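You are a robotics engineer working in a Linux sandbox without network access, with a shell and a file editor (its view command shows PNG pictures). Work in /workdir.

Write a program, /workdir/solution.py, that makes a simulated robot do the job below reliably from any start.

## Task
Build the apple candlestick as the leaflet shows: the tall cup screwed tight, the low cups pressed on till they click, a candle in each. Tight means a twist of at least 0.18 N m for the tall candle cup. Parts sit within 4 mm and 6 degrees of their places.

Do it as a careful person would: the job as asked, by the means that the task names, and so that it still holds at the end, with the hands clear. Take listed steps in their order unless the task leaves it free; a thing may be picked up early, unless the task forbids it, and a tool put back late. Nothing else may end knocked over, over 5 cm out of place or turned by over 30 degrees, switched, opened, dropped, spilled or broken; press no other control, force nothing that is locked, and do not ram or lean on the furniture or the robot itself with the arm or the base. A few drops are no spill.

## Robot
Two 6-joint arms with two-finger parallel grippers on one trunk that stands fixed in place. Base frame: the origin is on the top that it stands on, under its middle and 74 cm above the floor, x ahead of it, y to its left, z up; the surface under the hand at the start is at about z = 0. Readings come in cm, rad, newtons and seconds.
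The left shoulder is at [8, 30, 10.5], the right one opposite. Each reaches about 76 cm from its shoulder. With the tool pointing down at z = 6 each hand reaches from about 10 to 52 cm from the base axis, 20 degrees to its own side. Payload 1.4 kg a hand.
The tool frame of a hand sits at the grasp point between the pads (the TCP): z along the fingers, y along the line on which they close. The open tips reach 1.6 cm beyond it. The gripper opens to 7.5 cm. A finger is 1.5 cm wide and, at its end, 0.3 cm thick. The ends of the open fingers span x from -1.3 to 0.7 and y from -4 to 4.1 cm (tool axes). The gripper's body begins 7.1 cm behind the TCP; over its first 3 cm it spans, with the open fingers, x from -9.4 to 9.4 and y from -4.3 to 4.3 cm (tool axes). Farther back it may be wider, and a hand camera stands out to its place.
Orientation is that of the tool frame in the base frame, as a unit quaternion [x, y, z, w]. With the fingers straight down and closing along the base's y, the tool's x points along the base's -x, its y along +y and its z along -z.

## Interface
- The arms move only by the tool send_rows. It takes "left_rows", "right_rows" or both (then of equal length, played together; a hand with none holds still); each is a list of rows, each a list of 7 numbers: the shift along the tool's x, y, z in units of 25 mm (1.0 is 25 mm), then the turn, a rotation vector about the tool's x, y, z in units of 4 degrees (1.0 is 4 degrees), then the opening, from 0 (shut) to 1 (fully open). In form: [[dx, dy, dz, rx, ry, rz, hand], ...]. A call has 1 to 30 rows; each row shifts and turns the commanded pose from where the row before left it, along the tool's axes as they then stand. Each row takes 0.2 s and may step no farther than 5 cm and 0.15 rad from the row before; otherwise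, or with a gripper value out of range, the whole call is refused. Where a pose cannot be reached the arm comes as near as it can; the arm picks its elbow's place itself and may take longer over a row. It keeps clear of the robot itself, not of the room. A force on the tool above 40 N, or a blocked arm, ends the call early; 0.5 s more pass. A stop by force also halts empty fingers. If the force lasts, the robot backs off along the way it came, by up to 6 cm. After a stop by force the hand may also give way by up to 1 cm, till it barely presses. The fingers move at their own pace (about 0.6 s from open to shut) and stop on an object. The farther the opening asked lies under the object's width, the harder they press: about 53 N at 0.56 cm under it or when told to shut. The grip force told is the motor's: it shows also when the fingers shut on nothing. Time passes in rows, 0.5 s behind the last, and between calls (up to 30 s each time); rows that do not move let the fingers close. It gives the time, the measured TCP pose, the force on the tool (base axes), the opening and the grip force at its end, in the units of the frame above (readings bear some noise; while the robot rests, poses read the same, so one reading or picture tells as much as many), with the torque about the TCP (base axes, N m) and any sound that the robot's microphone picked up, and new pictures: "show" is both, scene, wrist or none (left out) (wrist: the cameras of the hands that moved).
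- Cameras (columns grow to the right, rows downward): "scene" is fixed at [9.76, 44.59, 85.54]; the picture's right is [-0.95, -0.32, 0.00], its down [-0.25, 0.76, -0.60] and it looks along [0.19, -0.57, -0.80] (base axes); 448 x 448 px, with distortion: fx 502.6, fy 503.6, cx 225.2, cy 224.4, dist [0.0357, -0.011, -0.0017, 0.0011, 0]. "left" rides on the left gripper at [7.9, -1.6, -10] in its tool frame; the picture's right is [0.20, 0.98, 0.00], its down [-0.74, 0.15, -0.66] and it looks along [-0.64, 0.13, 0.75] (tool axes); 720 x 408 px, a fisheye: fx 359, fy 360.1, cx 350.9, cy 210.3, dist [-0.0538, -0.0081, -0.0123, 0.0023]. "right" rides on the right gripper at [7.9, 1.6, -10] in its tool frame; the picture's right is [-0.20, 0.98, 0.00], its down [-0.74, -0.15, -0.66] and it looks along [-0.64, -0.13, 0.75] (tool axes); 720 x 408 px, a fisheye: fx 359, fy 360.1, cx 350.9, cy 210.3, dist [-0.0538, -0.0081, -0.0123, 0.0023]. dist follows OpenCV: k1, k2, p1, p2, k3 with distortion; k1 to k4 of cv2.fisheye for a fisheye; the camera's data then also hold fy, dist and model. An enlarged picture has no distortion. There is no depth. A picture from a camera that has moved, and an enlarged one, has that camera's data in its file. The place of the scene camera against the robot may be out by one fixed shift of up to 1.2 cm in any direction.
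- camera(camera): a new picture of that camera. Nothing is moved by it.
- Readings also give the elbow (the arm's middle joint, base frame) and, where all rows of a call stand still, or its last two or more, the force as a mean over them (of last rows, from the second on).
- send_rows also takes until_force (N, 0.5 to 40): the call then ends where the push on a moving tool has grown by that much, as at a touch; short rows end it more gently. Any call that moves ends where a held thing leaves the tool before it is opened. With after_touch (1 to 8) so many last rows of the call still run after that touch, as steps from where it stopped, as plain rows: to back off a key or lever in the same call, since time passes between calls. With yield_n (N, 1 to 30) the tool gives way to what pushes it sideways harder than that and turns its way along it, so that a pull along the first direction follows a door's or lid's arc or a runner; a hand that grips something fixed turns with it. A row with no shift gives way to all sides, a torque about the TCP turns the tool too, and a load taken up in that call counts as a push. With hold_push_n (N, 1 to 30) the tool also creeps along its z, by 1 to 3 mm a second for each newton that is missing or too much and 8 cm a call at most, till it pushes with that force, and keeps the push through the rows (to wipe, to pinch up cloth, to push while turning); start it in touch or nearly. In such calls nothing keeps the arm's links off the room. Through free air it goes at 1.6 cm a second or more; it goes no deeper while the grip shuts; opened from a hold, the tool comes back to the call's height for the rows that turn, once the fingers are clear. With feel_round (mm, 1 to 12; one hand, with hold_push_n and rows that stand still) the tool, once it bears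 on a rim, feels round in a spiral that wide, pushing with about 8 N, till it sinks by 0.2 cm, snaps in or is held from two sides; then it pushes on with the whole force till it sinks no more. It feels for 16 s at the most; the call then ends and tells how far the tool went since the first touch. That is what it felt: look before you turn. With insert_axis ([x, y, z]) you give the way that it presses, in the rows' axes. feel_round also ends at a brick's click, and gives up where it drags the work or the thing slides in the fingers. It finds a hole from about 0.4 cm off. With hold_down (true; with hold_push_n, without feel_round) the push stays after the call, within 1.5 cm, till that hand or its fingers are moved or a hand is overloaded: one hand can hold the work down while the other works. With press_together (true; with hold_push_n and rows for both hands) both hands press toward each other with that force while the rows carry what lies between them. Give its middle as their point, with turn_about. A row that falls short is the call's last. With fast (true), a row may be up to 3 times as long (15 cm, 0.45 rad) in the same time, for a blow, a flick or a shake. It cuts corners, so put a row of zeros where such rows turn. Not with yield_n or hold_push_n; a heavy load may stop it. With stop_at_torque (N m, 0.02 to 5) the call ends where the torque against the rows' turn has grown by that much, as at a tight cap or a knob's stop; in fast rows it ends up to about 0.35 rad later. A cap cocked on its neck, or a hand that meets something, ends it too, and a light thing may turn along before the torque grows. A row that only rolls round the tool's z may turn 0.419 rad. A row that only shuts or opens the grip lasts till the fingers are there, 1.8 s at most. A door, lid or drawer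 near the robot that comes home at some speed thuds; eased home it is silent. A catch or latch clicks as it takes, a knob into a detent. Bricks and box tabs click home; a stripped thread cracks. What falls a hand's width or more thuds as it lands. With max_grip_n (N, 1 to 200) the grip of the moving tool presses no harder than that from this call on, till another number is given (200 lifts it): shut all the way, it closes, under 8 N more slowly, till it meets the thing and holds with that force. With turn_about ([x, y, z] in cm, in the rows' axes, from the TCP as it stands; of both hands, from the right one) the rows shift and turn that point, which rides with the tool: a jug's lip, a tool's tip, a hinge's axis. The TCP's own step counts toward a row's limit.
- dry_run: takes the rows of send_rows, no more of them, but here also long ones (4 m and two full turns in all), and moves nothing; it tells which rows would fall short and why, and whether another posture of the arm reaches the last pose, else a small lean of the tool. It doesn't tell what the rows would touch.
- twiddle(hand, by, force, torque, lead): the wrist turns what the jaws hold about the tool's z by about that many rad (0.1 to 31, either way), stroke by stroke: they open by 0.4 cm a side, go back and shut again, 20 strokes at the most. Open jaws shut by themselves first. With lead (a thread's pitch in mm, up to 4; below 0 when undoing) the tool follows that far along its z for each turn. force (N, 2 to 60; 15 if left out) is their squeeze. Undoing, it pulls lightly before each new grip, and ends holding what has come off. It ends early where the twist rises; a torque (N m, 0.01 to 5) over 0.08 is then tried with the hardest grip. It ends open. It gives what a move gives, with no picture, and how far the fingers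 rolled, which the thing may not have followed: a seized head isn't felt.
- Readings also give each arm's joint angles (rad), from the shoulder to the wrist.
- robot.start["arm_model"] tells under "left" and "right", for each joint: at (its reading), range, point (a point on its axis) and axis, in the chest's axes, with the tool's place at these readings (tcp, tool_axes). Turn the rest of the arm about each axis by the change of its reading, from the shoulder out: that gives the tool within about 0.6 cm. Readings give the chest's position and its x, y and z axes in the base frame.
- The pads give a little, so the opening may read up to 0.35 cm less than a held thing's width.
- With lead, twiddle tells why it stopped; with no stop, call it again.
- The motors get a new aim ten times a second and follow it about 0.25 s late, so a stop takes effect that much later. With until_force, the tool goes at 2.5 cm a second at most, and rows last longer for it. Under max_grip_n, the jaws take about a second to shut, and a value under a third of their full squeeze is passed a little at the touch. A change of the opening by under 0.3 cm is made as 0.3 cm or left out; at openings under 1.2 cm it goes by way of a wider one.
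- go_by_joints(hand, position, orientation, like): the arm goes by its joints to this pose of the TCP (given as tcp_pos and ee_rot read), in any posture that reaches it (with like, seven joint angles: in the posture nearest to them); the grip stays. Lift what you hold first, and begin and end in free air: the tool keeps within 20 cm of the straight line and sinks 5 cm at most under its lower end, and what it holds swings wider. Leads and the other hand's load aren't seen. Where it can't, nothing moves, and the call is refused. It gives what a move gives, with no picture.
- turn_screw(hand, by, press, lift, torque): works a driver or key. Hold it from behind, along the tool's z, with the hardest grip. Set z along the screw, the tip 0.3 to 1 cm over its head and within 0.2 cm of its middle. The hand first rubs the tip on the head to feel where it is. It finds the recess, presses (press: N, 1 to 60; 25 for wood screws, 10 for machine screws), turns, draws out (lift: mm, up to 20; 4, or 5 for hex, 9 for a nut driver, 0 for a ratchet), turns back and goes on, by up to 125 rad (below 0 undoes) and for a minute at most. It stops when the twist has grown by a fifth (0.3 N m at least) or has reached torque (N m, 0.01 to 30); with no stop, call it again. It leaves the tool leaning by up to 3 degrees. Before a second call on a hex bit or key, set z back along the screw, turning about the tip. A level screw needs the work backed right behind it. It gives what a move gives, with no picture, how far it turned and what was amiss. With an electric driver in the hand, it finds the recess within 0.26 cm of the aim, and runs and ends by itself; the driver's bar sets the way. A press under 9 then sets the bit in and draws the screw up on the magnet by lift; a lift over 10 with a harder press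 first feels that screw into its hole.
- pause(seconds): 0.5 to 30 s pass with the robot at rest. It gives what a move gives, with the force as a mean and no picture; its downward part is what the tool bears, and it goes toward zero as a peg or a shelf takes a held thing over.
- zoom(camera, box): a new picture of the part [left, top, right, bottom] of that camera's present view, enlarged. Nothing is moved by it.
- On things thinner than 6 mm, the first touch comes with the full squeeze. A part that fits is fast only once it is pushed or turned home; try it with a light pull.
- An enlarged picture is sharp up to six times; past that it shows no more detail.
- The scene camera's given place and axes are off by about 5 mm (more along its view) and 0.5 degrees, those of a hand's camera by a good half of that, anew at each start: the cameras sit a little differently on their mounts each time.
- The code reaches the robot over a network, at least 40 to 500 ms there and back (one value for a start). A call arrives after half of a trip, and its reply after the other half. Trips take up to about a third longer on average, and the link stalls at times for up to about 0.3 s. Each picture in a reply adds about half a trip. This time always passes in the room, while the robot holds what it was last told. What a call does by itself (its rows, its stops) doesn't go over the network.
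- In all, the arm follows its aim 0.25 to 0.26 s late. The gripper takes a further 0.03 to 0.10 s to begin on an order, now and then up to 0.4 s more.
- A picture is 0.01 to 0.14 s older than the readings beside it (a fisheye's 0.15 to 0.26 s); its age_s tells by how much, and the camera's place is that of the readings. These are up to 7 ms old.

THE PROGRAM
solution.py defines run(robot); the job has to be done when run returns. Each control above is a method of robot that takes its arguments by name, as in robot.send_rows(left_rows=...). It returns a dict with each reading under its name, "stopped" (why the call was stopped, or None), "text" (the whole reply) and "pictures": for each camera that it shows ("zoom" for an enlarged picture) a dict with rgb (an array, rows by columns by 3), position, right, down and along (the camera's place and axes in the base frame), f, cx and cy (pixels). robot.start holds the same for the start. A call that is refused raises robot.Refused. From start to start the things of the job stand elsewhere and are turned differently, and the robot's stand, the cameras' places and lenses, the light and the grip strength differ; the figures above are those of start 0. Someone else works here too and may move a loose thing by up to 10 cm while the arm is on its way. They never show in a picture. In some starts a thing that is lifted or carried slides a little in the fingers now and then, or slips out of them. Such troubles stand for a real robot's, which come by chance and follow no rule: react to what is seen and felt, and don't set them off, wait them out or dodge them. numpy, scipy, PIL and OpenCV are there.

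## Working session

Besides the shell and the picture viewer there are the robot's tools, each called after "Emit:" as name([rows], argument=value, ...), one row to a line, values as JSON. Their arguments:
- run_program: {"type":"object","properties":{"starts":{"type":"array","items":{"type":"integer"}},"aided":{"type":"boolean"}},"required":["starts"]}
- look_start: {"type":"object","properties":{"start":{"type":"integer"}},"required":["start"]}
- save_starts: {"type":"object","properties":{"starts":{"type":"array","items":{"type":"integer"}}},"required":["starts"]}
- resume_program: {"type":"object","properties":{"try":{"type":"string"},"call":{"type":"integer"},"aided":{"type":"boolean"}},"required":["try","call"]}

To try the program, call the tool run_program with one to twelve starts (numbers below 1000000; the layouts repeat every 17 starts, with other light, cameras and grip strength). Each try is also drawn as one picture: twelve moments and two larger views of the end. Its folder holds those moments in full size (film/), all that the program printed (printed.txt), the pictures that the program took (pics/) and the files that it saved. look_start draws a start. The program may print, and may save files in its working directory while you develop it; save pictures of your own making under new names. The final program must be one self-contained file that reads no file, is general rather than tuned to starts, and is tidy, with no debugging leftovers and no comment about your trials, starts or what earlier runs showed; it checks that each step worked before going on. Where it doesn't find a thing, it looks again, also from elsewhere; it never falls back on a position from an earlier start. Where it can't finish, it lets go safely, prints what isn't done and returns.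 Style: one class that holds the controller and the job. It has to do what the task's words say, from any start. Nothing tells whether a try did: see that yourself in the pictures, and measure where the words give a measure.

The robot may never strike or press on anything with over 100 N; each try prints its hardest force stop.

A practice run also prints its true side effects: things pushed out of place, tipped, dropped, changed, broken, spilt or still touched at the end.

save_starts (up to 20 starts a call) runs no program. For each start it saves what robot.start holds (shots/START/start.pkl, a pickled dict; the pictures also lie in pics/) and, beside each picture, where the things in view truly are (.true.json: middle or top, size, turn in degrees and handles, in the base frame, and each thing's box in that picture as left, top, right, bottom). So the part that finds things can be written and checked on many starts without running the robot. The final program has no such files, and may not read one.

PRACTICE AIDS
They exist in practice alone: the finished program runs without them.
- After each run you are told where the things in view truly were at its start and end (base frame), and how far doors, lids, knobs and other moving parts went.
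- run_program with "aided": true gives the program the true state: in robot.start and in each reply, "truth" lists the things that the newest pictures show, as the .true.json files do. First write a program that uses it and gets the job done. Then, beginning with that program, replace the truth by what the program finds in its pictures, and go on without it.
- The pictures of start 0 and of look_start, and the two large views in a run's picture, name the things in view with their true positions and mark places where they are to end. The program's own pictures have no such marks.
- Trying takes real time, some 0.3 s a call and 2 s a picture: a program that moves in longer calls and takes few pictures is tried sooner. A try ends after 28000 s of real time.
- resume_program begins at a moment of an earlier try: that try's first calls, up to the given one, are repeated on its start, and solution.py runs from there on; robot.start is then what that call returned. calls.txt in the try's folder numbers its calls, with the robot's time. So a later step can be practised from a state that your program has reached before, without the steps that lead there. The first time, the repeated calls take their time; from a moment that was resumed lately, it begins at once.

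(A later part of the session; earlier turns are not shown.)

Emit:
run_program(starts=[17,19,20,22,23,24,26,27])

```text
start 17: the program ran to its end; ended at 1539 s after 540 calls; force stops 0; side effects: none; picture: runs/022_start17/film.png
truly, at the start (base frame, cm): candlestick foot middle [38.0, -3.0, 9.1], turned -90.0 degrees; red apple bead middle [26.5, 28.7, 3.5], turned -170.0 degrees; long candle arm middle [44.5, 17.0, 2.5], turned -90.0 degrees; yellow apple bead middle [23.3, 7.4, 3.5], turned -91.0 degrees; short candle arm middle [37.5, 17.0, 2.5], turned -90.0 degrees; short candle middle [38.5, -17.0, 6.2], turned -90.0 degrees; short candle middle [38.5, -22.5, 6.2], turned -90.0 degrees; short candle middle [38.5, -28.1, 6.2], turned -90.0 degrees; short candle middle [44.5, -19.7, 6.2], turned -90.0 degrees; short candle middle [44.5, -25.2, 6.2], turned -90.0 degrees; tall candle cup middle [20.6, -1.5, 1.7], turned 106.0 degrees; low candle cup middle [33.0, -14.5, 2.9], turned -90.0 degrees; low candle cup middle [33.0, -21.5, 2.9], turned -90.0 degrees; low candle cup middle [23.1, -29.3, 2.9], turned 159.0 degrees; low candle cup middle [23.7, -20.6, 2.9], turned -54.0 degrees; candlestick work board middle [36.0, -3.0, 1.5], turned -90.0 degrees
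truly, at the end (base frame, cm): candlestick foot middle [38.7, -2.8, 9.1], turned -115.0 degrees; red apple bead middle [38.7, -2.7, 5.7], turned -101.0 degrees; long candle arm middle [38.6, -2.8, 9.2], turned -114.0 degrees; yellow apple bead middle [38.7, -2.8, 11.9], turned -97.0 degrees; short candle arm middle [38.7, -2.8, 15.4], turned -26.0 degrees; short candle middle [38.4, -16.9, 6.2], turned -90.0 degrees; short candle middle [38.4, -22.4, 6.2], turned -90.0 degrees; short candle middle [38.4, -27.9, 6.2], turned -90.0 degrees; short candle middle [44.4, -19.6, 6.2], turned -90.0 degrees; short candle middle [44.4, -25.1, 6.2], turned -90.0 degrees; tall candle cup middle [38.7, -2.8, 18.3], turned 127.0 degrees; low candle cup middle [32.9, -14.4, 2.9], turned -90.0 degrees; low candle cup middle [32.9, -21.4, 2.9], turned -90.0 degrees; low candle cup middle [23.0, -29.2, 2.9], turned 159.0 degrees; low candle cup middle [23.6, -20.5, 2.9], turned -54.0 degrees; candlestick leaflet middle [60.8, -7.5, 13.3], turned -91.0 degrees
ands, rest)
    ~~~~~~~~~^^^^^^^^^^^^^^^^^^^^^
  File "solution.py", line 769, in play
    reply = self.read(self.robot.send_rows(**{arm.name + "_rows": chunk.tolist()}, **options))
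                      ~~~~~~~~~~~~~~~~~~~~^^^^^^^^^^^^^^^^^^^^^^^^^^^^^^^^^^^^^^^^^^^^^^^^^^^
  File "solution.py", line 1836, in g
    try:r=f(**k)
          ~^^^^^
    return self._answer()
           ~~~~~~~~~~~~^^
Refused: row 1 steps farther than a row can; nothing moved

start 19: the program ran to its end; ended at 3167 s after 1164 calls; force stops 0; side effects: none; picture: runs/022_start19/film.png
truly, at the start (base frame, cm): candlestick foot middle [32.6, 2.0, 9.1], turned -88.0 degrees; red apple bead middle [3.3, 10.9, 2.6], turned -142.0 degrees; long candle arm middle [38.5, 22.2, 2.5], turned -88.0 degrees; yellow apple bead middle [25.3, 17.3, 3.5], turned -14.0 degrees; short candle arm middle [31.5, 22.0, 2.5], turned -88.0 degrees; short candle middle [33.5, -11.9, 6.2], turned -88.0 degrees; short candle middle [33.7, -17.4, 6.2], turned -88.0 degrees; short candle middle [33.9, -22.9, 6.2], turned -88.0 degrees; short candle middle [39.6, -14.5, 6.2], turned -88.0 degrees; short candle middle [39.8, -19.9, 6.2], turned -88.0 degrees; tall candle cup middle [19.9, 1.1, 2.9], turned 149.0 degrees; low candle cup middle [28.0, -9.6, 2.9], turned -88.0 degrees; low candle cup middle [28.2, -16.6, 2.9], turned -88.0 degrees; low candle cup middle [16.8, -24.8, 1.8], turned -101.0 degrees; low candle cup middle [33.0, -31.6, 1.8], turned -171.0 degrees; candlestick work board middle [30.6, 2.0, 1.5], turned -88.0 degrees
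truly, at the end (base frame, cm): candlestick foot middle [32.3, 2.4, 9.1], turned -95.0 degrees; red apple bead middle [32.3, 2.4, 5.7], turned -179.0 degrees; long candle arm middle [32.3, 2.4, 9.2], turned -96.0 degrees; yellow apple bead middle [32.4, 2.4, 11.9], turned 4.0 degrees; short candle arm middle [32.4, 2.4, 15.4], turned -6.0 degrees; short candle middle [26.2, 3.1, 22.2], turned -123.0 degrees; short candle middle [33.3, 11.2, 16.0], turned -137.0 degrees; short candle middle [38.6, 1.8, 22.2], turned -118.0 degrees; short candle middle [31.4, -6.4, 16.0], turned -89.0 degrees; short candle middle [32.3, 2.4, 23.9], turned -99.0 degrees; tall candle cup middle [32.3, 2.4, 18.3], turned -111.0 degrees; low candle cup middle [31.4, -6.4, 11.3], turned -34.0 degrees; low candle cup middle [33.3, 11.1, 11.3], turned -95.0 degrees; low candle cup middle [26.2, 3.0, 17.5], turned -64.0 degrees; low candle cup middle [38.5, 1.8, 17.5], turned -9.0 degrees; right fifth garden window middle [83.0, 41.8, 22.9], turned to 0.0 degrees (shut 0.0, open 70.0)
truly, parts that move: right fifth garden window turns from 0 (shut) to 70 (open) degrees: 0 at the start, 0 to 0 on the way, 0 at the end

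start 20: the program ran to its end; ended at 2805 s after 1036 calls; force stops 0; side effects: none; picture: runs/022_start20/film.png
truly, at the start (base frame, cm): candlestick foot middle [38.0, 2.0, 9.1], turned -90.0 degrees; red apple bead middle [30.0, 27.3, 3.5], turned -166.0 degrees; long candle arm middle [44.5, 22.0, 2.5], turned -90.0 degrees; yellow apple bead middle [13.8, -10.1, 2.3], turned -121.0 degrees; short candle arm middle [37.5, 22.0, 2.5], turned -90.0 degrees; short candle middle [38.5, -12.0, 6.2], turned -90.0 degrees; short candle middle [38.5, -17.5, 6.2], turned -90.0 degrees; short candle middle [38.5, -23.0, 6.2], turned -90.0 degrees; short candle middle [44.5, -14.7, 6.2], turned -90.0 degrees; short candle middle [44.5, -20.2, 6.2], turned -90.0 degrees; tall candle cup middle [47.0, -24.5, 2.9], turned 105.0 degrees; low candle cup middle [34.0, -11.0, 2.9], turned 87.0 degrees; low candle cup middle [33.0, -16.5, 2.9], turned -90.0 degrees; low candle cup middle [23.1, 6.6, 2.9], turned -40.0 degrees; low candle cup middle [24.5, -26.3, 2.9], turned -98.0 degrees; candlestick work board middle [36.0, 2.0, 1.5], turned -90.0 degrees
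truly, at the end (base frame, cm): candlestick foot middle [37.9, 1.9, 9.1], turned -92.0 degrees; red apple bead middle [38.0, 2.0, 5.7], turned -73.0 degrees; long candle arm middle [38.0, 1.9, 9.2], turned -91.0 degrees; yellow apple bead middle [38.0, 2.0, 11.9], turned -93.0 degrees; short candle arm middle [37.9, 2.0, 15.4], turned -3.0 degrees; short candle middle [31.7, 2.2, 22.2], turned -115.0 degrees; short candle middle [38.1, 10.7, 16.0], turned -122.0 degrees; short candle middle [44.1, 1.7, 22.2], turned -101.0 degrees; short candle middle [37.8, -6.9, 16.0], turned -81.0 degrees; short candle middle [37.9, 2.0, 23.9], turned -102.0 degrees; tall candle cup middle [37.9, 1.9, 18.3], turned -123.0 degrees; low candle cup middle [31.7, 2.2, 17.5], turned 119.0 degrees; low candle cup middle [38.1, 10.7, 11.3], turned -59.0 degrees; low candle cup middle [44.1, 1.7, 17.5], turned 66.0 degrees; low candle cup middle [37.8, -6.9, 11.3], turned -169.0 degrees; candlestick leaflet middle [63.6, 9.1, 13.3], turned -86.0 degrees

start 22: the program ran to its end; ended at 1687 s after 519 calls; force stops 0; side effects: stake red is still touched; picture: runs/022_start22/film.png
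truly, at the start (base frame, cm): candlestick foot middle [32.7, 12.5, 9.1], turned -88.0 degrees; red apple bead middle [17.6, 17.7, 3.5], turned -53.0 degrees; long candle arm middle [38.5, 32.7, 2.5], turned -88.0 degrees; yellow apple bead middle [9.0, 8.2, 2.3], turned -101.0 degrees; short candle arm middle [31.5, 32.5, 2.5], turned -88.0 degrees; short candle middle [33.7, -1.5, 6.2], turned -88.0 degrees; short candle middle [33.9, -7.0, 6.2], turned -88.0 degrees; short candle middle [34.0, -12.4, 6.2], turned -88.0 degrees; short candle middle [39.8, -4.0, 6.2], turned -88.0 degrees; short candle middle [40.0, -9.4, 6.2], turned -88.0 degrees; tall candle cup middle [34.0, -17.7, 2.9], turned -179.0 degrees; low candle cup middle [28.1, 0.9, 2.9], turned -88.0 degrees; low candle cup middle [38.5, 1.8, 2.9], turned 165.0 degrees; low candle cup middle [20.2, -16.5, 2.9], turned -70.0 degrees; low candle cup middle [39.5, -17.5, 2.9], turned 5.0 degrees; candlestick work board middle [30.7, 12.5, 1.5], turned -88.0 degrees
truly, at the end (base frame, cm): candlestick foot middle [51.3, -0.8, 8.4], turned 122.0 degrees; red apple bead middle [24.5, 36.2, 28.7], turned 119.0 degrees; long candle arm middle [38.5, 32.7, 2.4], turned -88.0 degrees; yellow apple bead middle [9.0, 8.2, 2.3], turned -101.0 degrees; short candle arm middle [31.5, 32.5, 2.4], turned -88.0 degrees; short candle middle [33.7, -1.5, 6.2], turned -88.0 degrees; short candle middle [33.9, -6.9, 6.2], turned -88.0 degrees; short candle middle [34.0, -12.4, 6.2], turned -88.0 degrees; short candle middle [39.8, -3.9, 6.2], turned -88.0 degrees; short candle middle [39.9, -9.4, 6.2], turned -88.0 degrees; tall candle cup middle [33.9, -17.7, 2.9], turned -179.0 degrees; low candle cup middle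 [28.1, 0.9, 2.9], turned -88.0 degrees; low candle cup middle [36.8, -1.8, 3.0], turned 170.0 degrees; low candle cup middle [20.2, -16.5, 2.9], turned -70.0 degrees; low candle cup middle [39.5, -17.5, 2.9], turned 5.0 degrees; candlestick work board middle [30.7, 12.5, 1.5], turned -88.0 degrees
truly, parts that move: right sixth garden window turns from 0 (shut) to 70 (open) degrees: 0 at the start, 0 to 0 on the way, 0 at the end; right fifth garden window turns from 0 (shut) to 70 (open) degrees: 0 at the start, 0 to 0 on the way, 0 at the end
n, another exception occurred:

Traceback (most recent call last):
  File "solution.py", line 1903, in guarded
    try:f()
        ~^^
  File "solution.py", line 1917, in job
    finally:b.withdraw()
            ~~~~~~~~~~^^
  File "solution.py", line 1818, in withdraw
    self.deliver(self.move)
    ~~~~~~~~~~~~^^^^^^^^^^^
  File "solution.py", line 1755, in deliver
    place.pose = place.base.pose @ place.seat
                 ~~~~~~~~~~~~~~~~^~~~~~~~~~~~
ValueError: matmul: Input operand 0 does not have enough dimensions (has 0, gufunc core with signature (n?,k),(k,m?)->(n?,m?) requires 1)

start 23: the program ran to its end; ended at 3153 s after 1120 calls; force stops 0; side effects: none; picture: runs/022_start23/film.png
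truly, at the start (base frame, cm): candlestick foot middle [34.0, 6.5, 9.1], turned 85.0 degrees; red apple bead middle [14.7, 22.1, 2.3], turned -104.0 degrees; long candle arm middle [45.5, 29.7, 2.5], turned 89.0 degrees; yellow apple bead middle [27.9, 44.0, 2.7], turned -178.0 degrees; short candle arm middle [37.5, 27.0, 2.5], turned -90.0 degrees; short candle middle [38.5, -7.0, 6.2], turned -90.0 degrees; short candle middle [38.5, -12.5, 6.2], turned -90.0 degrees; short candle middle [38.5, -18.0, 6.2], turned -90.0 degrees; short candle middle [44.5, -9.7, 6.2], turned -90.0 degrees; short candle middle [44.5, -15.2, 6.2], turned -90.0 degrees; tall candle cup middle [31.6, -12.6, 2.9], turned -75.0 degrees; low candle cup middle [33.0, -4.5, 2.9], turned -90.0 degrees; low candle cup middle [44.7, -4.5, 2.9], turned -177.0 degrees; low candle cup middle [52.2, -17.4, 1.7], turned 2.0 degrees; low candle cup middle [25.1, -26.7, 1.8], turned 177.0 degrees; candlestick work board middle [36.0, 7.0, 1.5], turned -90.0 degrees
truly, at the end (base frame, cm): candlestick foot middle [33.5, 6.1, 9.1], turned 81.0 degrees; red apple bead middle [33.5, 6.0, 5.7], turned -107.0 degrees; long candle arm middle [33.5, 6.1, 9.2], turned -100.0 degrees; yellow apple bead middle [33.5, 6.1, 11.9], turned 107.0 degrees; short candle arm middle [33.5, 6.0, 15.4], turned -10.0 degrees; short candle middle [38.4, -7.0, 6.2], turned -90.0 degrees; short candle middle [38.4, -12.5, 6.2], turned -90.0 degrees; short candle middle [38.4, -18.0, 6.2], turned -90.0 degrees; short candle middle [44.4, -9.7, 6.2], turned -90.0 degrees; short candle middle [44.4, -15.2, 6.2], turned -90.0 degrees; tall candle cup middle [33.5, 6.1, 18.3], turned -121.0 degrees; low candle cup middle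 [32.9, -4.5, 2.9], turned -90.0 degrees; low candle cup middle [35.0, 14.8, 11.3], turned -85.0 degrees; low candle cup middle [52.2, -17.4, 1.7], turned 2.0 degrees; low candle cup middle [39.6, 5.0, 17.5], turned -26.0 degrees; candlestick work board middle [35.9, 7.0, 1.5], turned -90.0 degrees
Traceback (most recent call last):
  File "solution.py", line 1903, in guarded
    try:f()
        ~^^
  File "solution.py", line 1916, in job
    try:b.build();b.save('end')
        ~~~~~~~^^
  File "solution.py", line 1810, in build
    self.add(todo[0])
    ~~~~~~~~^^^^^^^^^
  File "solution.py", line 1805, in add
    raise Impasse(f"the {kind} wouldn't go on")
<run_path>.Impasse: the low cup wouldn't go on

start 24: the program ran to its end; ended at 1104 s after 332 calls; force stops 0; side effects: none; picture: runs/022_start24/film.png
truly, at the start (base frame, cm): candlestick foot middle [33.0, 7.0, 9.1], turned -90.0 degrees; red apple bead middle [23.3, 35.9, 3.5], turned -65.0 degrees; long candle arm middle [39.5, 27.0, 2.5], turned -90.0 degrees; yellow apple bead middle [10.2, 1.1, 2.3], turned -55.0 degrees; short candle arm middle [32.5, 27.0, 2.5], turned -90.0 degrees; short candle middle [33.5, -7.0, 6.2], turned -90.0 degrees; short candle middle [33.5, -12.5, 6.2], turned -90.0 degrees; short candle middle [33.5, -18.0, 6.2], turned -90.0 degrees; short candle middle [39.5, -9.7, 6.2], turned -90.0 degrees; short candle middle [39.5, -15.2, 6.2], turned -90.0 degrees; tall candle cup middle [15.6, -30.0, 1.7], turned 4.0 degrees; low candle cup middle [28.0, -4.5, 2.9], turned -90.0 degrees; low candle cup middle [28.0, -11.5, 2.9], turned -90.0 degrees; low candle cup middle [13.7, -17.2, 1.7], turned 105.0 degrees; low candle cup middle [16.3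, -6.5, 1.7], turned -164.0 degrees; candlestick work board middle [31.0, 7.0, 1.5], turned -90.0 degrees
truly, at the end (base frame, cm): candlestick foot middle [33.0, 7.0, 9.1], turned -90.0 degrees; red apple bead middle [23.3, 35.9, 3.5], turned -65.0 degrees; long candle arm middle [39.5, 27.0, 2.5], turned -90.0 degrees; yellow apple bead middle [10.2, 1.1, 2.3], turned -55.0 degrees; short candle arm middle [32.5, 27.0, 2.5], turned -90.0 degrees; short candle middle [33.5, -7.0, 6.2], turned -90.0 degrees; short candle middle [33.5, -12.5, 6.2], turned -90.0 degrees; short candle middle [33.5, -18.0, 6.2], turned -90.0 degrees; short candle middle [39.5, -9.7, 6.2], turned -90.0 degrees; short candle middle [39.5, -15.2, 6.2], turned -90.0 degrees; tall candle cup middle [15.6, -30.0, 1.7], turned 4.0 degrees; low candle cup middle [28.0, -4.5, 2.9], turned -90.0 degrees; low candle cup middle [28.0, -11.5, 2.9], turned -90.0 degrees; low candle cup middle [13.7, -17.2, 1.7], turned 105.0 degrees; low candle cup middle [16.3, -6.5, 1.7], turned -164.0 degrees; candlestick work board middle [31.0, 7.0, 1.5], turned -90.0 degrees
truly, parts that move: left sixth garden window turns from 0 (shut) to 70 (open) degrees: 0 at the start, 0 to 0 on the way, 0 at the end; right sixth garden window turns from 0 (shut) to 70 (open) degrees: 0 at the start, 0 to 0 on the way, 0 at the end; right fifth garden window turns from 0 (shut) to 70 (open) degrees: 0 at the start, 0 to 0 on the way, 0 at the end
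Traceback (most recent call last):
  File "solution.py", line 1903, in guarded
    try:f()
        ~^^
  File "solution.py", line 1915, in job
    else:b.get_ready()
         ~~~~~~~~~~~^^
  File "solution.py", line 1726, in get_ready
    self.look_for(part.kind)
    ~~~~~~~~~~~~~^^^^^^^^^^^
  File "solution.py", line 1707, in look_for
    raise Impasse(f"a {kind} can't be found")
<run_path>.Impasse: a candle can't be found

start 26: the program ran to its end; ended at 3024 s after 1055 calls; force stops 0; side effects: none; picture: runs/022_start26/film.png
truly, at the start (base frame, cm): candlestick foot middle [33.3, -8.3, 9.1], turned -7.0 degrees; red apple bead middle [27.2, 19.4, 3.5], turned 31.0 degrees; long candle arm middle [44.5, 12.0, 2.5], turned -90.0 degrees; yellow apple bead middle [14.0, 7.5, 2.3], turned -156.0 degrees; short candle arm middle [37.5, 12.0, 2.5], turned -90.0 degrees; short candle middle [38.5, -22.0, 6.2], turned -90.0 degrees; short candle middle [38.5, -27.4, 6.2], turned -89.0 degrees; short candle middle [38.5, -33.0, 6.2], turned -90.0 degrees; short candle middle [44.5, -24.7, 6.2], turned -90.0 degrees; short candle middle [44.5, -30.2, 6.2], turned -90.0 degrees; tall candle cup middle [44.0, -35.0, 2.9], turned 125.0 degrees; low candle cup middle [45.8, -17.8, 2.9], turned -68.0 degrees; low candle cup middle [33.1, -28.0, 2.9], turned -13.0 degrees; low candle cup middle [21.8, -33.4, 1.7], turned 82.0 degrees; low candle cup middle [28.9, -20.7, 2.9], turned 38.0 degrees; candlestick work board middle [36.0, -8.0, 1.5], turned -90.0 degrees
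truly, at the end (base frame, cm): candlestick foot middle [33.4, -8.4, 9.1], turned -7.0 degrees; red apple bead middle [33.3, -8.3, 5.7], turned 132.0 degrees; long candle arm middle [33.4, -8.3, 9.2], turned -98.0 degrees; yellow apple bead middle [33.4, -8.3, 11.9], turned -133.0 degrees; short candle arm middle [33.4, -8.3, 15.4], turned -7.0 degrees; short candle middle [27.2, -7.5, 22.2], turned -92.0 degrees; short candle middle [34.6, 0.4, 16.0], turned -117.0 degrees; short candle middle [39.5, -9.2, 22.2], turned -109.0 degrees; short candle middle [32.2, -17.1, 16.0], turned -102.0 degrees; short candle middle [33.4, -8.4, 23.9], turned -93.0 degrees; tall candle cup middle [33.4, -8.4, 18.3], turned -125.0 degrees; low candle cup middle [32.2, -17.1, 11.3], turned -91.0 degrees; low candle cup middle [39.6, -9.1, 17.5], turned 19.0 degrees; low candle cup middle [34.6, 0.4, 11.3], turned -4.0 degrees; low candle cup middle [27.3, -7.5, 17.5], turned -9.0 degrees; candlestick work board middle [36.0, -8.0, 1.5], turned -90.0 degrees

start 27: the program ran to its end; ended at 4932 s after 1759 calls; force stops 0; side effects: none; picture: runs/022_start27/film.png
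truly, at the start (base frame, cm): candlestick foot middle [37.9, 2.7, 9.1], turned -89.0 degrees; red apple bead middle [22.4, 33.0, 3.5], turned 3.0 degrees; long candle arm middle [43.9, 22.8, 2.5], turned -89.0 degrees; yellow apple bead middle [13.8, 9.6, 2.3], turned 150.0 degrees; short candle arm middle [36.9, 22.7, 2.5], turned -89.0 degrees; short candle middle [38.7, -11.3, 6.2], turned -89.0 degrees; short candle middle [38.8, -16.8, 6.2], turned -89.0 degrees; short candle middle [38.9, -22.3, 6.2], turned -89.0 degrees; short candle middle [44.7, -13.8, 6.2], turned -89.0 degrees; short candle middle [44.9, -19.3, 6.2], turned -89.0 degrees; tall candle cup middle [42.0, -28.1, 2.9], turned -155.0 degrees; low candle cup middle [45.8, -8.5, 2.9], turned -57.0 degrees; low candle cup middle [33.8, -9.0, 2.9], turned 36.0 degrees; low candle cup middle [19.7, 2.3, 1.7], turned -38.0 degrees; low candle cup middle [21.7, -18.6, 1.9], turned -159.0 degrees; candlestick work board middle [35.9, 2.7, 1.5], turned -89.0 degrees
truly, at the end (base frame, cm): candlestick foot middle [35.3, 3.5, 9.1], turned 84.0 degrees; red apple bead middle [35.3, 3.5, 5.7], turned 108.0 degrees; long candle arm middle [35.3, 3.5, 9.2], turned 86.0 degrees; yellow apple bead middle [35.3, 3.5, 11.9], turned 171.0 degrees; short candle arm middle [35.3, 3.6, 15.4], turned 172.0 degrees; short candle middle [29.2, 4.4, 22.2], turned -93.0 degrees; short candle middle [35.9, 12.3, 16.0], turned -124.0 degrees; short candle middle [41.5, 2.7, 22.2], turned -101.0 degrees; short candle middle [34.7, -5.3, 16.0], turned -87.0 degrees; short candle middle [35.3, 3.5, 23.9], turned -85.0 degrees; tall candle cup middle [35.3, 3.5, 18.3], turned 10.0 degrees; low candle cup middle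 [35.9, 12.3, 11.3], turned -21.0 degrees; low candle cup middle [34.8, -5.3, 11.3], turned 39.0 degrees; low candle cup middle [29.2, 4.4, 17.5], turned 30.0 degrees; low candle cup middle [41.5, 2.7, 17.5], turned -110.0 degrees; candlestick work board middle [35.5, 2.8, 1.5], turned -89.0 degrees
```

```bash
cd /workdir; wc -l src/*.py; ls runs | tail -12
```

```text
   85 src/00_geometry.py
   79 src/05_solids.py
   88 src/10_kinematics.py
   47 src/15_robot_shape.py
  130 src/20_parts.py
  117 src/25_fitting.py
  100 src/30_search.py
   48 src/35_grasps.py
  172 src/40_motion.py
  121 src/50_calibration.py
  106 src/55_finding.py
  135 src/60_planning.py
   62 src/62_looking.py
   94 src/65_grasping.py
   76 src/70_handling.py
  190 src/75_joining.py
  172 src/80_job.py
 1822 total
018_start8
019_start8
020_start8
021_start8
022_start17
022_start19
022_start20
022_start22
022_start23
022_start24
022_start26
022_start27
```

```bash
cd /workdir; cat src/40_motion.py src/75_joining.py
```

```text
class Setback(Exception):
    """A step didn't work out; it may be tried again."""


class Impasse(Exception):
    """The job can't be finished."""


class CandlestickBuilder:
    """The controller of both arms, and the job."""

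    def __init__(self, robot):
        self.robot = robot
        self.random = np.random.default_rng(0)
        self.arms = [Record(name=name, side=side, mount=CAMERA_MOUNT[name], lens=robot.start["pictures"][name],
                            errors=ERROR_MEAN, opening=1.0, command=None, sag=np.zeros(3), held=None, grip=None)
                     for name, side in SIDE.items()]
        self.parts = [make_part(kind, None) for kind in KIT]
        self.board, self.foot = self.parts[:2]
        self.level = None
        self.furniture = list(STAND)
        self.landmarks = np.zeros((0, 3))
        self.heard = ""
        self.setbacks = 0
        self.read(robot.start)

    # ------------------------------------------------------------ readings and motion

    def read(self, reply):
        for arm in self.arms:
            turn = Rotation.from_quat(reply[arm.name + "_ee_rot"]).as_matrix()
            arm.motors = inverse(arm.side, pose(turn, reply[arm.name + "_tcp_pos"]))
            arm.width = reply[arm.name + "_gripper_width"]
            arm.force = np.array(reply[arm.name + "_contact_force"])
            arm.torque = np.array(reply[arm.name + "_torque"])
            self.update_arm(arm)
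        return reply

    def update_arm(self, arm):
        arm.q = arm.motors + joint_error(arm.side, arm.motors, arm.errors)
        arm.tool = forward(arm.side, arm.q)
        if arm.held:
            arm.held.pose = arm.tool @ arm.grip

    def other(self, arm):
        return self.arms[arm is self.arms[0]]

    def motors_for(self, arm, q):
        """The motors' angles at which the joints truly stand at q."""
        return q - joint_error(arm.side, q - arm.errors[:6], arm.errors)

    def mirrored(self, arm, q):
        """A posture of the right arm, for either arm."""
        return q * np.where([1, 0, 0, 0, 1, 1], -arm.side, 1)

    def take_command(self, arm):
        """Makes the commanded pose known again, by commanding the pose at which the hand is."""
        arm.command, arm.strain = arm.motors, np.zeros(6)
        tool = forward(arm.side, arm.motors)
        with suppress(self.robot.Refused):
            self.read(self.robot.go_by_joints(hand=arm.name, position=tool[:3, 3].tolist(),
                                              orientation=Rotation.from_matrix(tool[:3, :3]).as_quat().tolist()))

    def play(self, arm, commands, rest=1, **options):
        """Sends one row for each set of motor angles, and some rows of rest."""
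        if arm.command is None:
            self.take_command(arm)
        commands = np.clip(np.reshape(commands, (-1, 6)), JOINT_LOW + 0.01, JOINT_HIGH - 0.01)
        commands = np.vstack([arm.command, commands])
        commands = np.vstack([commands] + [commands[-1]] * rest)
        tools = forward(arm.side, commands)
        steps = inv(tools[:-1]) @ tools[1:]
        rows = np.c_[steps[:, :3, 3] / 2.5, rotvec(steps) / (4 * DEG), np.full(len(steps), arm.opening)]
        for chunk in np.array_split(rows, -(-len(rows) // 30)):
            reply = self.read(self.robot.send_rows(**{arm.name + "_rows": chunk.tolist()}, **options))
            self.heard += reply["text"]
            if reply["stopped"] or "out of reach" in reply["text"]:
                arm.command = None
                if reply["stopped"] or norm((forward(arm.side, arm.motors) - tools[-1])[:3, 3]) > 1.2:
                    raise Setback(f"the {arm.name} arm stopped short: {reply['stopped'] or 'out of reach'}")
                return
        arm.command = commands[-1]

    def follow(self, arm, path, pace=1.0, rest=1):
        """Leads the joints from where they are through the given true angles, allowing for friction."""
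        path = np.vstack([arm.motors, self.motors_for(arm, np.reshape(path, (-1, 6)))])
        lengths = norm(np.diff(path, axis=0) * [1.7, 1.7, 1.5, 1, 1, 1], axis=1)
        lengths = np.maximum(lengths, abs(np.diff(path, axis=0)).sum(1) * 0.9)
        marks = np.r_[0, np.cumsum(lengths + 1e-9)]
        count = int(marks[-1] / (0.11 * pace)) + 3
        speed = np.minimum(np.minimum(np.arange(count) + 1, count - np.arange(count)), 3)
        along = np.r_[0, np.cumsum(speed)] / speed.sum() * marks[-1]
        motors = np.stack([np.interp(along, marks, column) for column in path.T], 1)
        self.lead(arm, motors[1:], np.zeros(6), rest)

    def lead(self, arm, motors, strain, rest=1):
        """Commands the motors ahead of the given angles by their friction, and by a strain that makes the hand push."""
        if arm.command is None:
            self.take_command(arm)
        rise = int(abs(strain - arm.strain).sum() / 0.05) + 1
        motors = np.vstack([[arm.motors] * rise, motors])
        ahead, commands = arm.command - arm.strain - arm.motors, []
        for k, (before, after) in enumerate(zip(motors, motors[1:])):
            most = np.maximum(FRICTION_LAG, abs(ahead) - 0.01)
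            ahead = np.clip(ahead + 3 * (after - before), -most, most)
            commands.append(after + ahead + strain + (arm.strain - strain) * max(1 - (k + 1) / rise, 0))
        arm.strain = strain
        self.play(arm, commands, rest)

    def push(self, arm, tools, point, force, rest=1):
        """Leads the tool through the poses, one a row, while it exerts a force at a point."""
        q = inverse(arm.side, tools)
        if not self.reachable(arm, q, -0.015).all():
            raise Setback(f"the {arm.name} arm can't push there")
        self.lead(arm, self.motors_for(arm, q), force / 100 @ jacobian(arm.side, q[-1], point)[:3] / STIFFNESS, rest)

    def set_opening(self, arm, width, **options):
        opening = float(np.clip(width / 7.5, 0, 1))
        if opening != arm.opening:
            arm.opening = opening
            self.play(arm, [], rest=2, **options)

    # ------------------------------------------------------------ pictures

    def arm_solids(self, arm, q, width, camera=True):
        frames = link_frames(arm.side, q)
        solids = [moved([solid], frames[link])[0] for link, solid in ARM_SOLIDS]
        for sign in (1, -1):
            solids += moved(FINGER_SOLIDS, frames[6] @ pose(np.diag([1, sign, 1]), sign * width / 2 * Y))
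        return solids + (moved(CAMERA_SOLIDS, frames[6] @ arm.mount) if camera else [])

    def robot_bodies(self, postures):
        """Both arms as solids, as they stood when a picture was taken."""
        return [solid for arm, (motors, width, looking) in zip(self.arms, postures) for solid in
                self.arm_solids(arm, motors + joint_error(arm.side, motors, arm.errors), width, not looking)]

    def camera_pose(self, arm):
        return arm.tool @ camera_mount(arm.mount, arm.errors)

    def make_view(self, arm, rgb, f, centre, valid):
        postures = [(each.motors, each.width, each is arm) for each in self.arms]
        return Record(arm=arm, rgb=rgb, f=f, centre=np.array(centre, float), valid=valid, motors=arm.motors,
                      pose=self.camera_pose(arm), postures=postures, robot=self.robot_bodies(postures), maps={})

    def wide_view(self, arm):
        """The hand camera's whole picture, with its distortion taken out."""
        picture = self.robot.camera(camera=arm.name)["pictures"][arm.name]
        lens = np.array([[picture["f"], 0, picture["cx"]], [0, picture["fy"], picture["cy"]], [0, 0, 1]])
        flat = np.array([[400.0, 0, 520], [0, 400, 380], [0, 0, 1]])
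        maps = cv2.fisheye.initUndistortRectifyMap(lens, np.array(picture["dist"], float), np.eye(3), flat,
                                                   (1040, 660), cv2.CV_32FC1)
        rgb = cv2.remap(picture["rgb"], *maps, cv2.INTER_CUBIC)
        valid = cv2.remap(np.ones(picture["rgb"].shape[:2], np.uint8), *maps, cv2.INTER_NEAREST)
        valid &= cv2.circle(np.zeros_like(valid), (520, 380), 600, 1, -1)
        return self.make_view(arm, rgb, flat[0, 0], flat[:2, 2], cv2.erode(valid, np.ones((7, 7))))

    def close_view(self, arm, point, radius):
        """An enlarged picture of a ball of that radius round the point."""
        camera, lens = self.camera_pose(arm), arm.lens
        local = (point - camera[:3, 3]) @ camera[:3, :3]
        off_axis = angle_between(local, Z)
        bent = off_axis * (1 + np.dot(lens["dist"], off_axis ** np.array([2, 4, 6, 8])))
        pixel = unit(local[:2]) * bent * lens["f"] + [lens["cx"], lens["cy"]]
        half = max(lens["f"] * np.arctan(radius / norm(local)), 45)
        if half > 190 or off_axis + half / lens["f"] > 1.0:
            return self.wide_view(arm)
        pixel = np.clip(pixel, half, np.array(lens["rgb"].shape[1::-1]) - half)
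        corners = [int(round(value)) for value in np.r_[pixel - half, pixel + half]]
        picture = self.robot.zoom(camera=arm.name, box=corners)["pictures"]["zoom"]
        return self.make_view(arm, picture["rgb"], picture["f"], [picture["cx"], picture["cy"]],
                              np.ones(picture["rgb"].shape[:2], np.uint8))


    # ------------------------------------------------------------ joining parts

    def tool_over(self, joint, height, offset=np.zeros(3), turn=0.0):
        """The tool's pose when the held part is that high over its seat, and shifted and turned by so much."""
        return joint.base.pose @ pose(at=height * Z + offset) @ joint.seat @ pose(spin(Z, turn)) @ inv(joint.arm.grip)

    def misfit(self, joint):
        """The held part's pose as seen from its seat."""
        return inv(joint.base.pose @ joint.seat) @ joint.part.pose

    def height(self, joint):
        return self.misfit(joint)[2, 3]

    def compare(self, joint, spread, views=None):
        """Measures the held part against its base, and updates both the grip and the base's pose."""
        arm, part = joint.arm, joint.part
        views = [self.close_view(arm, part.pose[:3, 3], 5.5)] + (views or [self.close_view(self.other(arm), joint.mouth, 7)])
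        spreads = spread * np.array([[1, 1, 1, 0.25, 0.25, 0.25], [1, 1, 1, 0.02, 0.02, 0.15]])
        held, below = self.track(views, [part, joint.base], spreads, slack=[0.03] + [0.3] * (len(views) - 1))
        if below.score < 0.2 and not part.base:
            self.lose(joint.base if joint.base.kind == "holder" else self.foot)
        if min(held.score, below.score) < 0.2:
            raise Setback(f"the {part.kind} and its place can't be made out")
        self.relocate(joint.base, below.pose)
        part.pose, arm.grip = held.pose, inv(arm.tool) @ held.pose
        self.note("seen", self.misfit(joint)[:3, 3] - joint.entry * Z, rotvec(self.misfit(joint)) / DEG)

    def present(self, arm, place, hold):
        """Brings the held part over its base, and the other hand to watch. Gives the joint that is to be made."""
        part, base = arm.held, place.base
        turn = heading((inv(place.pose) @ hold.tool @ arm.grip)[:3, 0])
        turn -= wrap(turn, np.pi) * ("bar" in part.kind)
        joint = Record(arm=arm, part=part, base=base, hold=hold, seat=place.seat @ pose(spin(Z, turn)),
                       entry=place.entry, mouth=place.pose[:3, 3] + place.entry * Z)
        if not part.base:
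            self.travel(arm, inverse(arm.side, self.tool_over(joint, place.rise)))
            arm.sag = (self.height(joint) - place.rise) * Z
        swept = moved(part.shape.solids, place.pose)
        for turn in np.linspace(0, -hold.stroke, 1 + 6 * place.threaded):
            swept += self.arm_solids(arm, inverse(arm.side, self.tool_over(joint, 0, turn=turn)), hold.opening)
        views = self.views_of(self.other(arm), joint.mouth + np.outer([0.1, 1.2], Z), 7, 2, 15 * DEG, [base, part], swept,
                              across=self.camera_pose(arm)[:3, 3] - joint.mouth)
        self.compare(joint, 0.5, views)
        part.base = base
        return joint

    def line_up(self, joint):
        for _ in range(3):
            self.settle(joint.arm, self.tool_over(joint, joint.entry + 0.4), 0.12, joint.arm.grip[:3, 3])
            self.compare(joint, 0.1)
            if norm(self.misfit(joint)[:2, 3]) < 0.14:
                break
        for depth in (0.2, 0.5):
            if self.height(joint) > joint.entry - 0.1:
                self.glide(joint.arm, self.tool_over(joint, joint.entry - depth), pace=0.1)
                self.note("touch", self.misfit(joint)[:3, 3] - joint.entry * Z, joint.arm.force)

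    def bear_down(self, joint, force, stir=0.0, wag=0.0):
        """Pushes the part towards its seat, stirring it in small circles and wagging it about its axis."""
        phase = np.linspace(0, 4 * np.pi, 17 if stir else 3)[1:]
        swell = np.minimum(1.5 * np.sin(phase / 4), 1)
        offsets = stir * swell[:, None] * (spin(Z, phase) @ X)
        tools = self.tool_over(joint, self.height(joint), offsets, wag * swell * np.sin(1.5 * phase))
        self.push(joint.arm, tools, joint.part.pose[:3, 3], -force * Z)
        self.note("bear", force, stir, self.misfit(joint)[:3, 3] - joint.entry * Z, rotvec(self.misfit(joint)) / DEG, joint.arm.force)

    def slide_home(self, joint):
        """Works a part that slides freely down onto its seat. Tells whether it got there."""
        efforts = [(2, 0), (3, 0.12), (4, 0.22), (6, 0.15), (5, 0.3)]
        stalls = 0
        while self.height(joint) > 0.25 and stalls < len(efforts):
            before = self.height(joint)
            if stalls == 0 and before < joint.entry - 1.6:
                self.glide(joint.arm, self.tool_over(joint, max(before - 3, 0)), pace=0.2)
                self.note("slid", self.misfit(joint)[:3, 3], joint.arm.force)
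            else:
                self.bear_down(joint, *efforts[stalls], wag=stalls * DEG * ("bar" in joint.part.kind))
            stalls = 0 if before - self.height(joint) > 0.2 else stalls + 1
        self.bear_down(joint, 0)
        return self.height(joint) < 0.4

    def catch(self, joint, depth):
        """Stirs a cup under a light push till it has sunk that far onto its pin. Tells whether it did."""
        for effort in (2, 0), (2.5, 0.12), (3, 0.22), (3, 0.3):
            self.bear_down(joint, *effort)
            if self.height(joint) < joint.entry - depth - 0.1:
                break
        self.compare(joint, 0.15)
        caught = self.height(joint) < joint.entry - depth and norm(self.misfit(joint)[:2, 3]) < 0.4
        if caught:
            self.park(self.other(joint.arm))
        return caught

    def press_home(self, joint):
        """Presses a cup onto its peg, harder and harder. Tells whether it clicked."""
        for force in range(5, 36, 3) if self.catch(joint, 0.35) else []:
            self.bear_down(joint, force)
            if self.clicked() or norm(self.misfit(joint)[:2, 3]) > 0.7:
                break
        self.bear_down(joint, 0)
        return self.clicked()

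    def clicked(self):
        return "snap" in self.heard or "click" in self.heard

    def twist(self, joint):
        """The torque with which the held part resists being turned clockwise."""
        arm = joint.arm
        read_at = forward(arm.side, arm.motors)[:3, 3]
        loads = np.r_[arm.force / 100, arm.torque] @ jacobian(arm.side, arm.motors, read_at)
        return np.linalg.solve(jacobian(arm.side, arm.q, joint.part.pose[:3, 3]).T, loads)[5]

    def screw_home(self, joint):
        """Turns the cup down its thread, stroke by stroke; a push keeps the foot from turning along.

        Tells whether it got tight.
        """
        if not self.catch(joint, 0.4):
            return False
        arm, start = joint.arm, self.height(joint)
        angle, total, twists, rise = 0.0, 0.0, [], np.zeros(3)

        def swing(first, last, force):
            turns = np.linspace(first, last, int(abs(last - first) / (4 * DEG)) + 2)[1:]
            tools = self.tool_over(joint, start - PITCH * total / (2 * np.pi), turn=-turns)
            self.push(arm, tools, joint.part.pose[:3, 3], -force * Z, rest=3)

        while rise.min() < TIGHT and total < 2 * np.pi * joint.entry / PITCH:
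            if angle > joint.hold.stroke - DEG:
                swing(angle, angle, 0)
                arm.held = None
                self.set_opening(arm, joint.hold.width + 1.2)
                swing(angle, 0, 0)
                self.set_opening(arm, 0)
                arm.held, angle = joint.part, 0.0
                self.check_hold(arm)
            step = min((3 if rise.max() > 0.1 else 15) * DEG, joint.hold.stroke - angle)
            swing(angle, angle + step, 5)
            angle, total = angle + step, total + step
            twists.append(self.twist(joint))
            rise = np.r_[rise[1:], twists[-1] - np.median(twists + [0] * 3)]
            self.note("turn", round(total / DEG), twists[-1], rise[-1], self.misfit(joint)[:3, 3], arm.force)
        swing(angle, angle, 0)
        return rise.min() >= TIGHT

    def join(self, arm, place, hold):
        """Fits the held part to its base and lets go of it, unless it didn't even get onto it."""
        joint, part = self.present(arm, place, hold), arm.held
        bring_home = {"tall cup": self.screw_home, "low cup": self.press_home}.get(part.kind, self.slide_home)
        self.heard, part.felt_home = "", False
        with suppress(Setback):
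            for attempt in range(3):
                if attempt or self.height(joint) > joint.entry - 0.35:
                    self.line_up(joint)
                part.felt_home = bring_home(joint)
                if part.felt_home:
                    break
        self.lead(arm, [arm.motors], np.zeros(6))
        self.check_hold(arm)
        if arm.held and self.height(joint) > joint.entry - 0.35:
            self.glide(arm, self.tool_over(joint, place.rise))
            part.base = None
            raise Setback(f"the {part.kind} didn't get onto its place")
        self.let_go(arm, hold)
        if part.felt_home:
            part.pose = shifted(joint.base.pose @ joint.seat, -place.drop * Z)

    def confirm(self, part, place):
        """Looks where the part is on its way to its seat, and tells whether it is right down."""
        turn = heading((inv(place.base.pose @ place.seat) @ part.pose)[:3, 0])
        seat = shifted(place.seat, -place.drop * Z) @ pose(spin(Z, turn))
        middle = middle_of(part)
        near = self.nearest_arm(middle - self.foot.pose[:3, 3])
        for arm in (near, self.other(near)):
            self.park(self.other(arm))
            views = self.views_of(arm, middle[None], 8 if part.felt_home else 14, 2, 15 * DEG, [part, self.foot])
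            for height in np.arange(0, place.entry + place.drop, 1.2):
                part.pose = place.base.pose @ shifted(seat, height * Z)
                seen, below = self.track(views, [part, place.base],
                                         [[0.4, 0.4, 0.6, 0.06, 0.06, 0.1], [0.3, 0.3, 0.3, 0.02, 0.02, 0.1]])
                misfit = inv(below.pose @ seat) @ seen.pose
                self.note("confirm", part.kind, seen.score, below.score, misfit[:3, 3], rotvec(misfit) / DEG)
                if seen.score > 0.28 and norm(misfit[:2, 3]) < 0.8:
                    part.pose = place.base.pose @ seat @ pose(spin(Z, heading(misfit[:3, 0])))
                    if misfit[2, 3] < 0.35 and angle_between(misfit[:3, 2], Z) < 6 * DEG:
                        return True
                    part.pose = seen.pose
                    return False
        self.lose(part)
```

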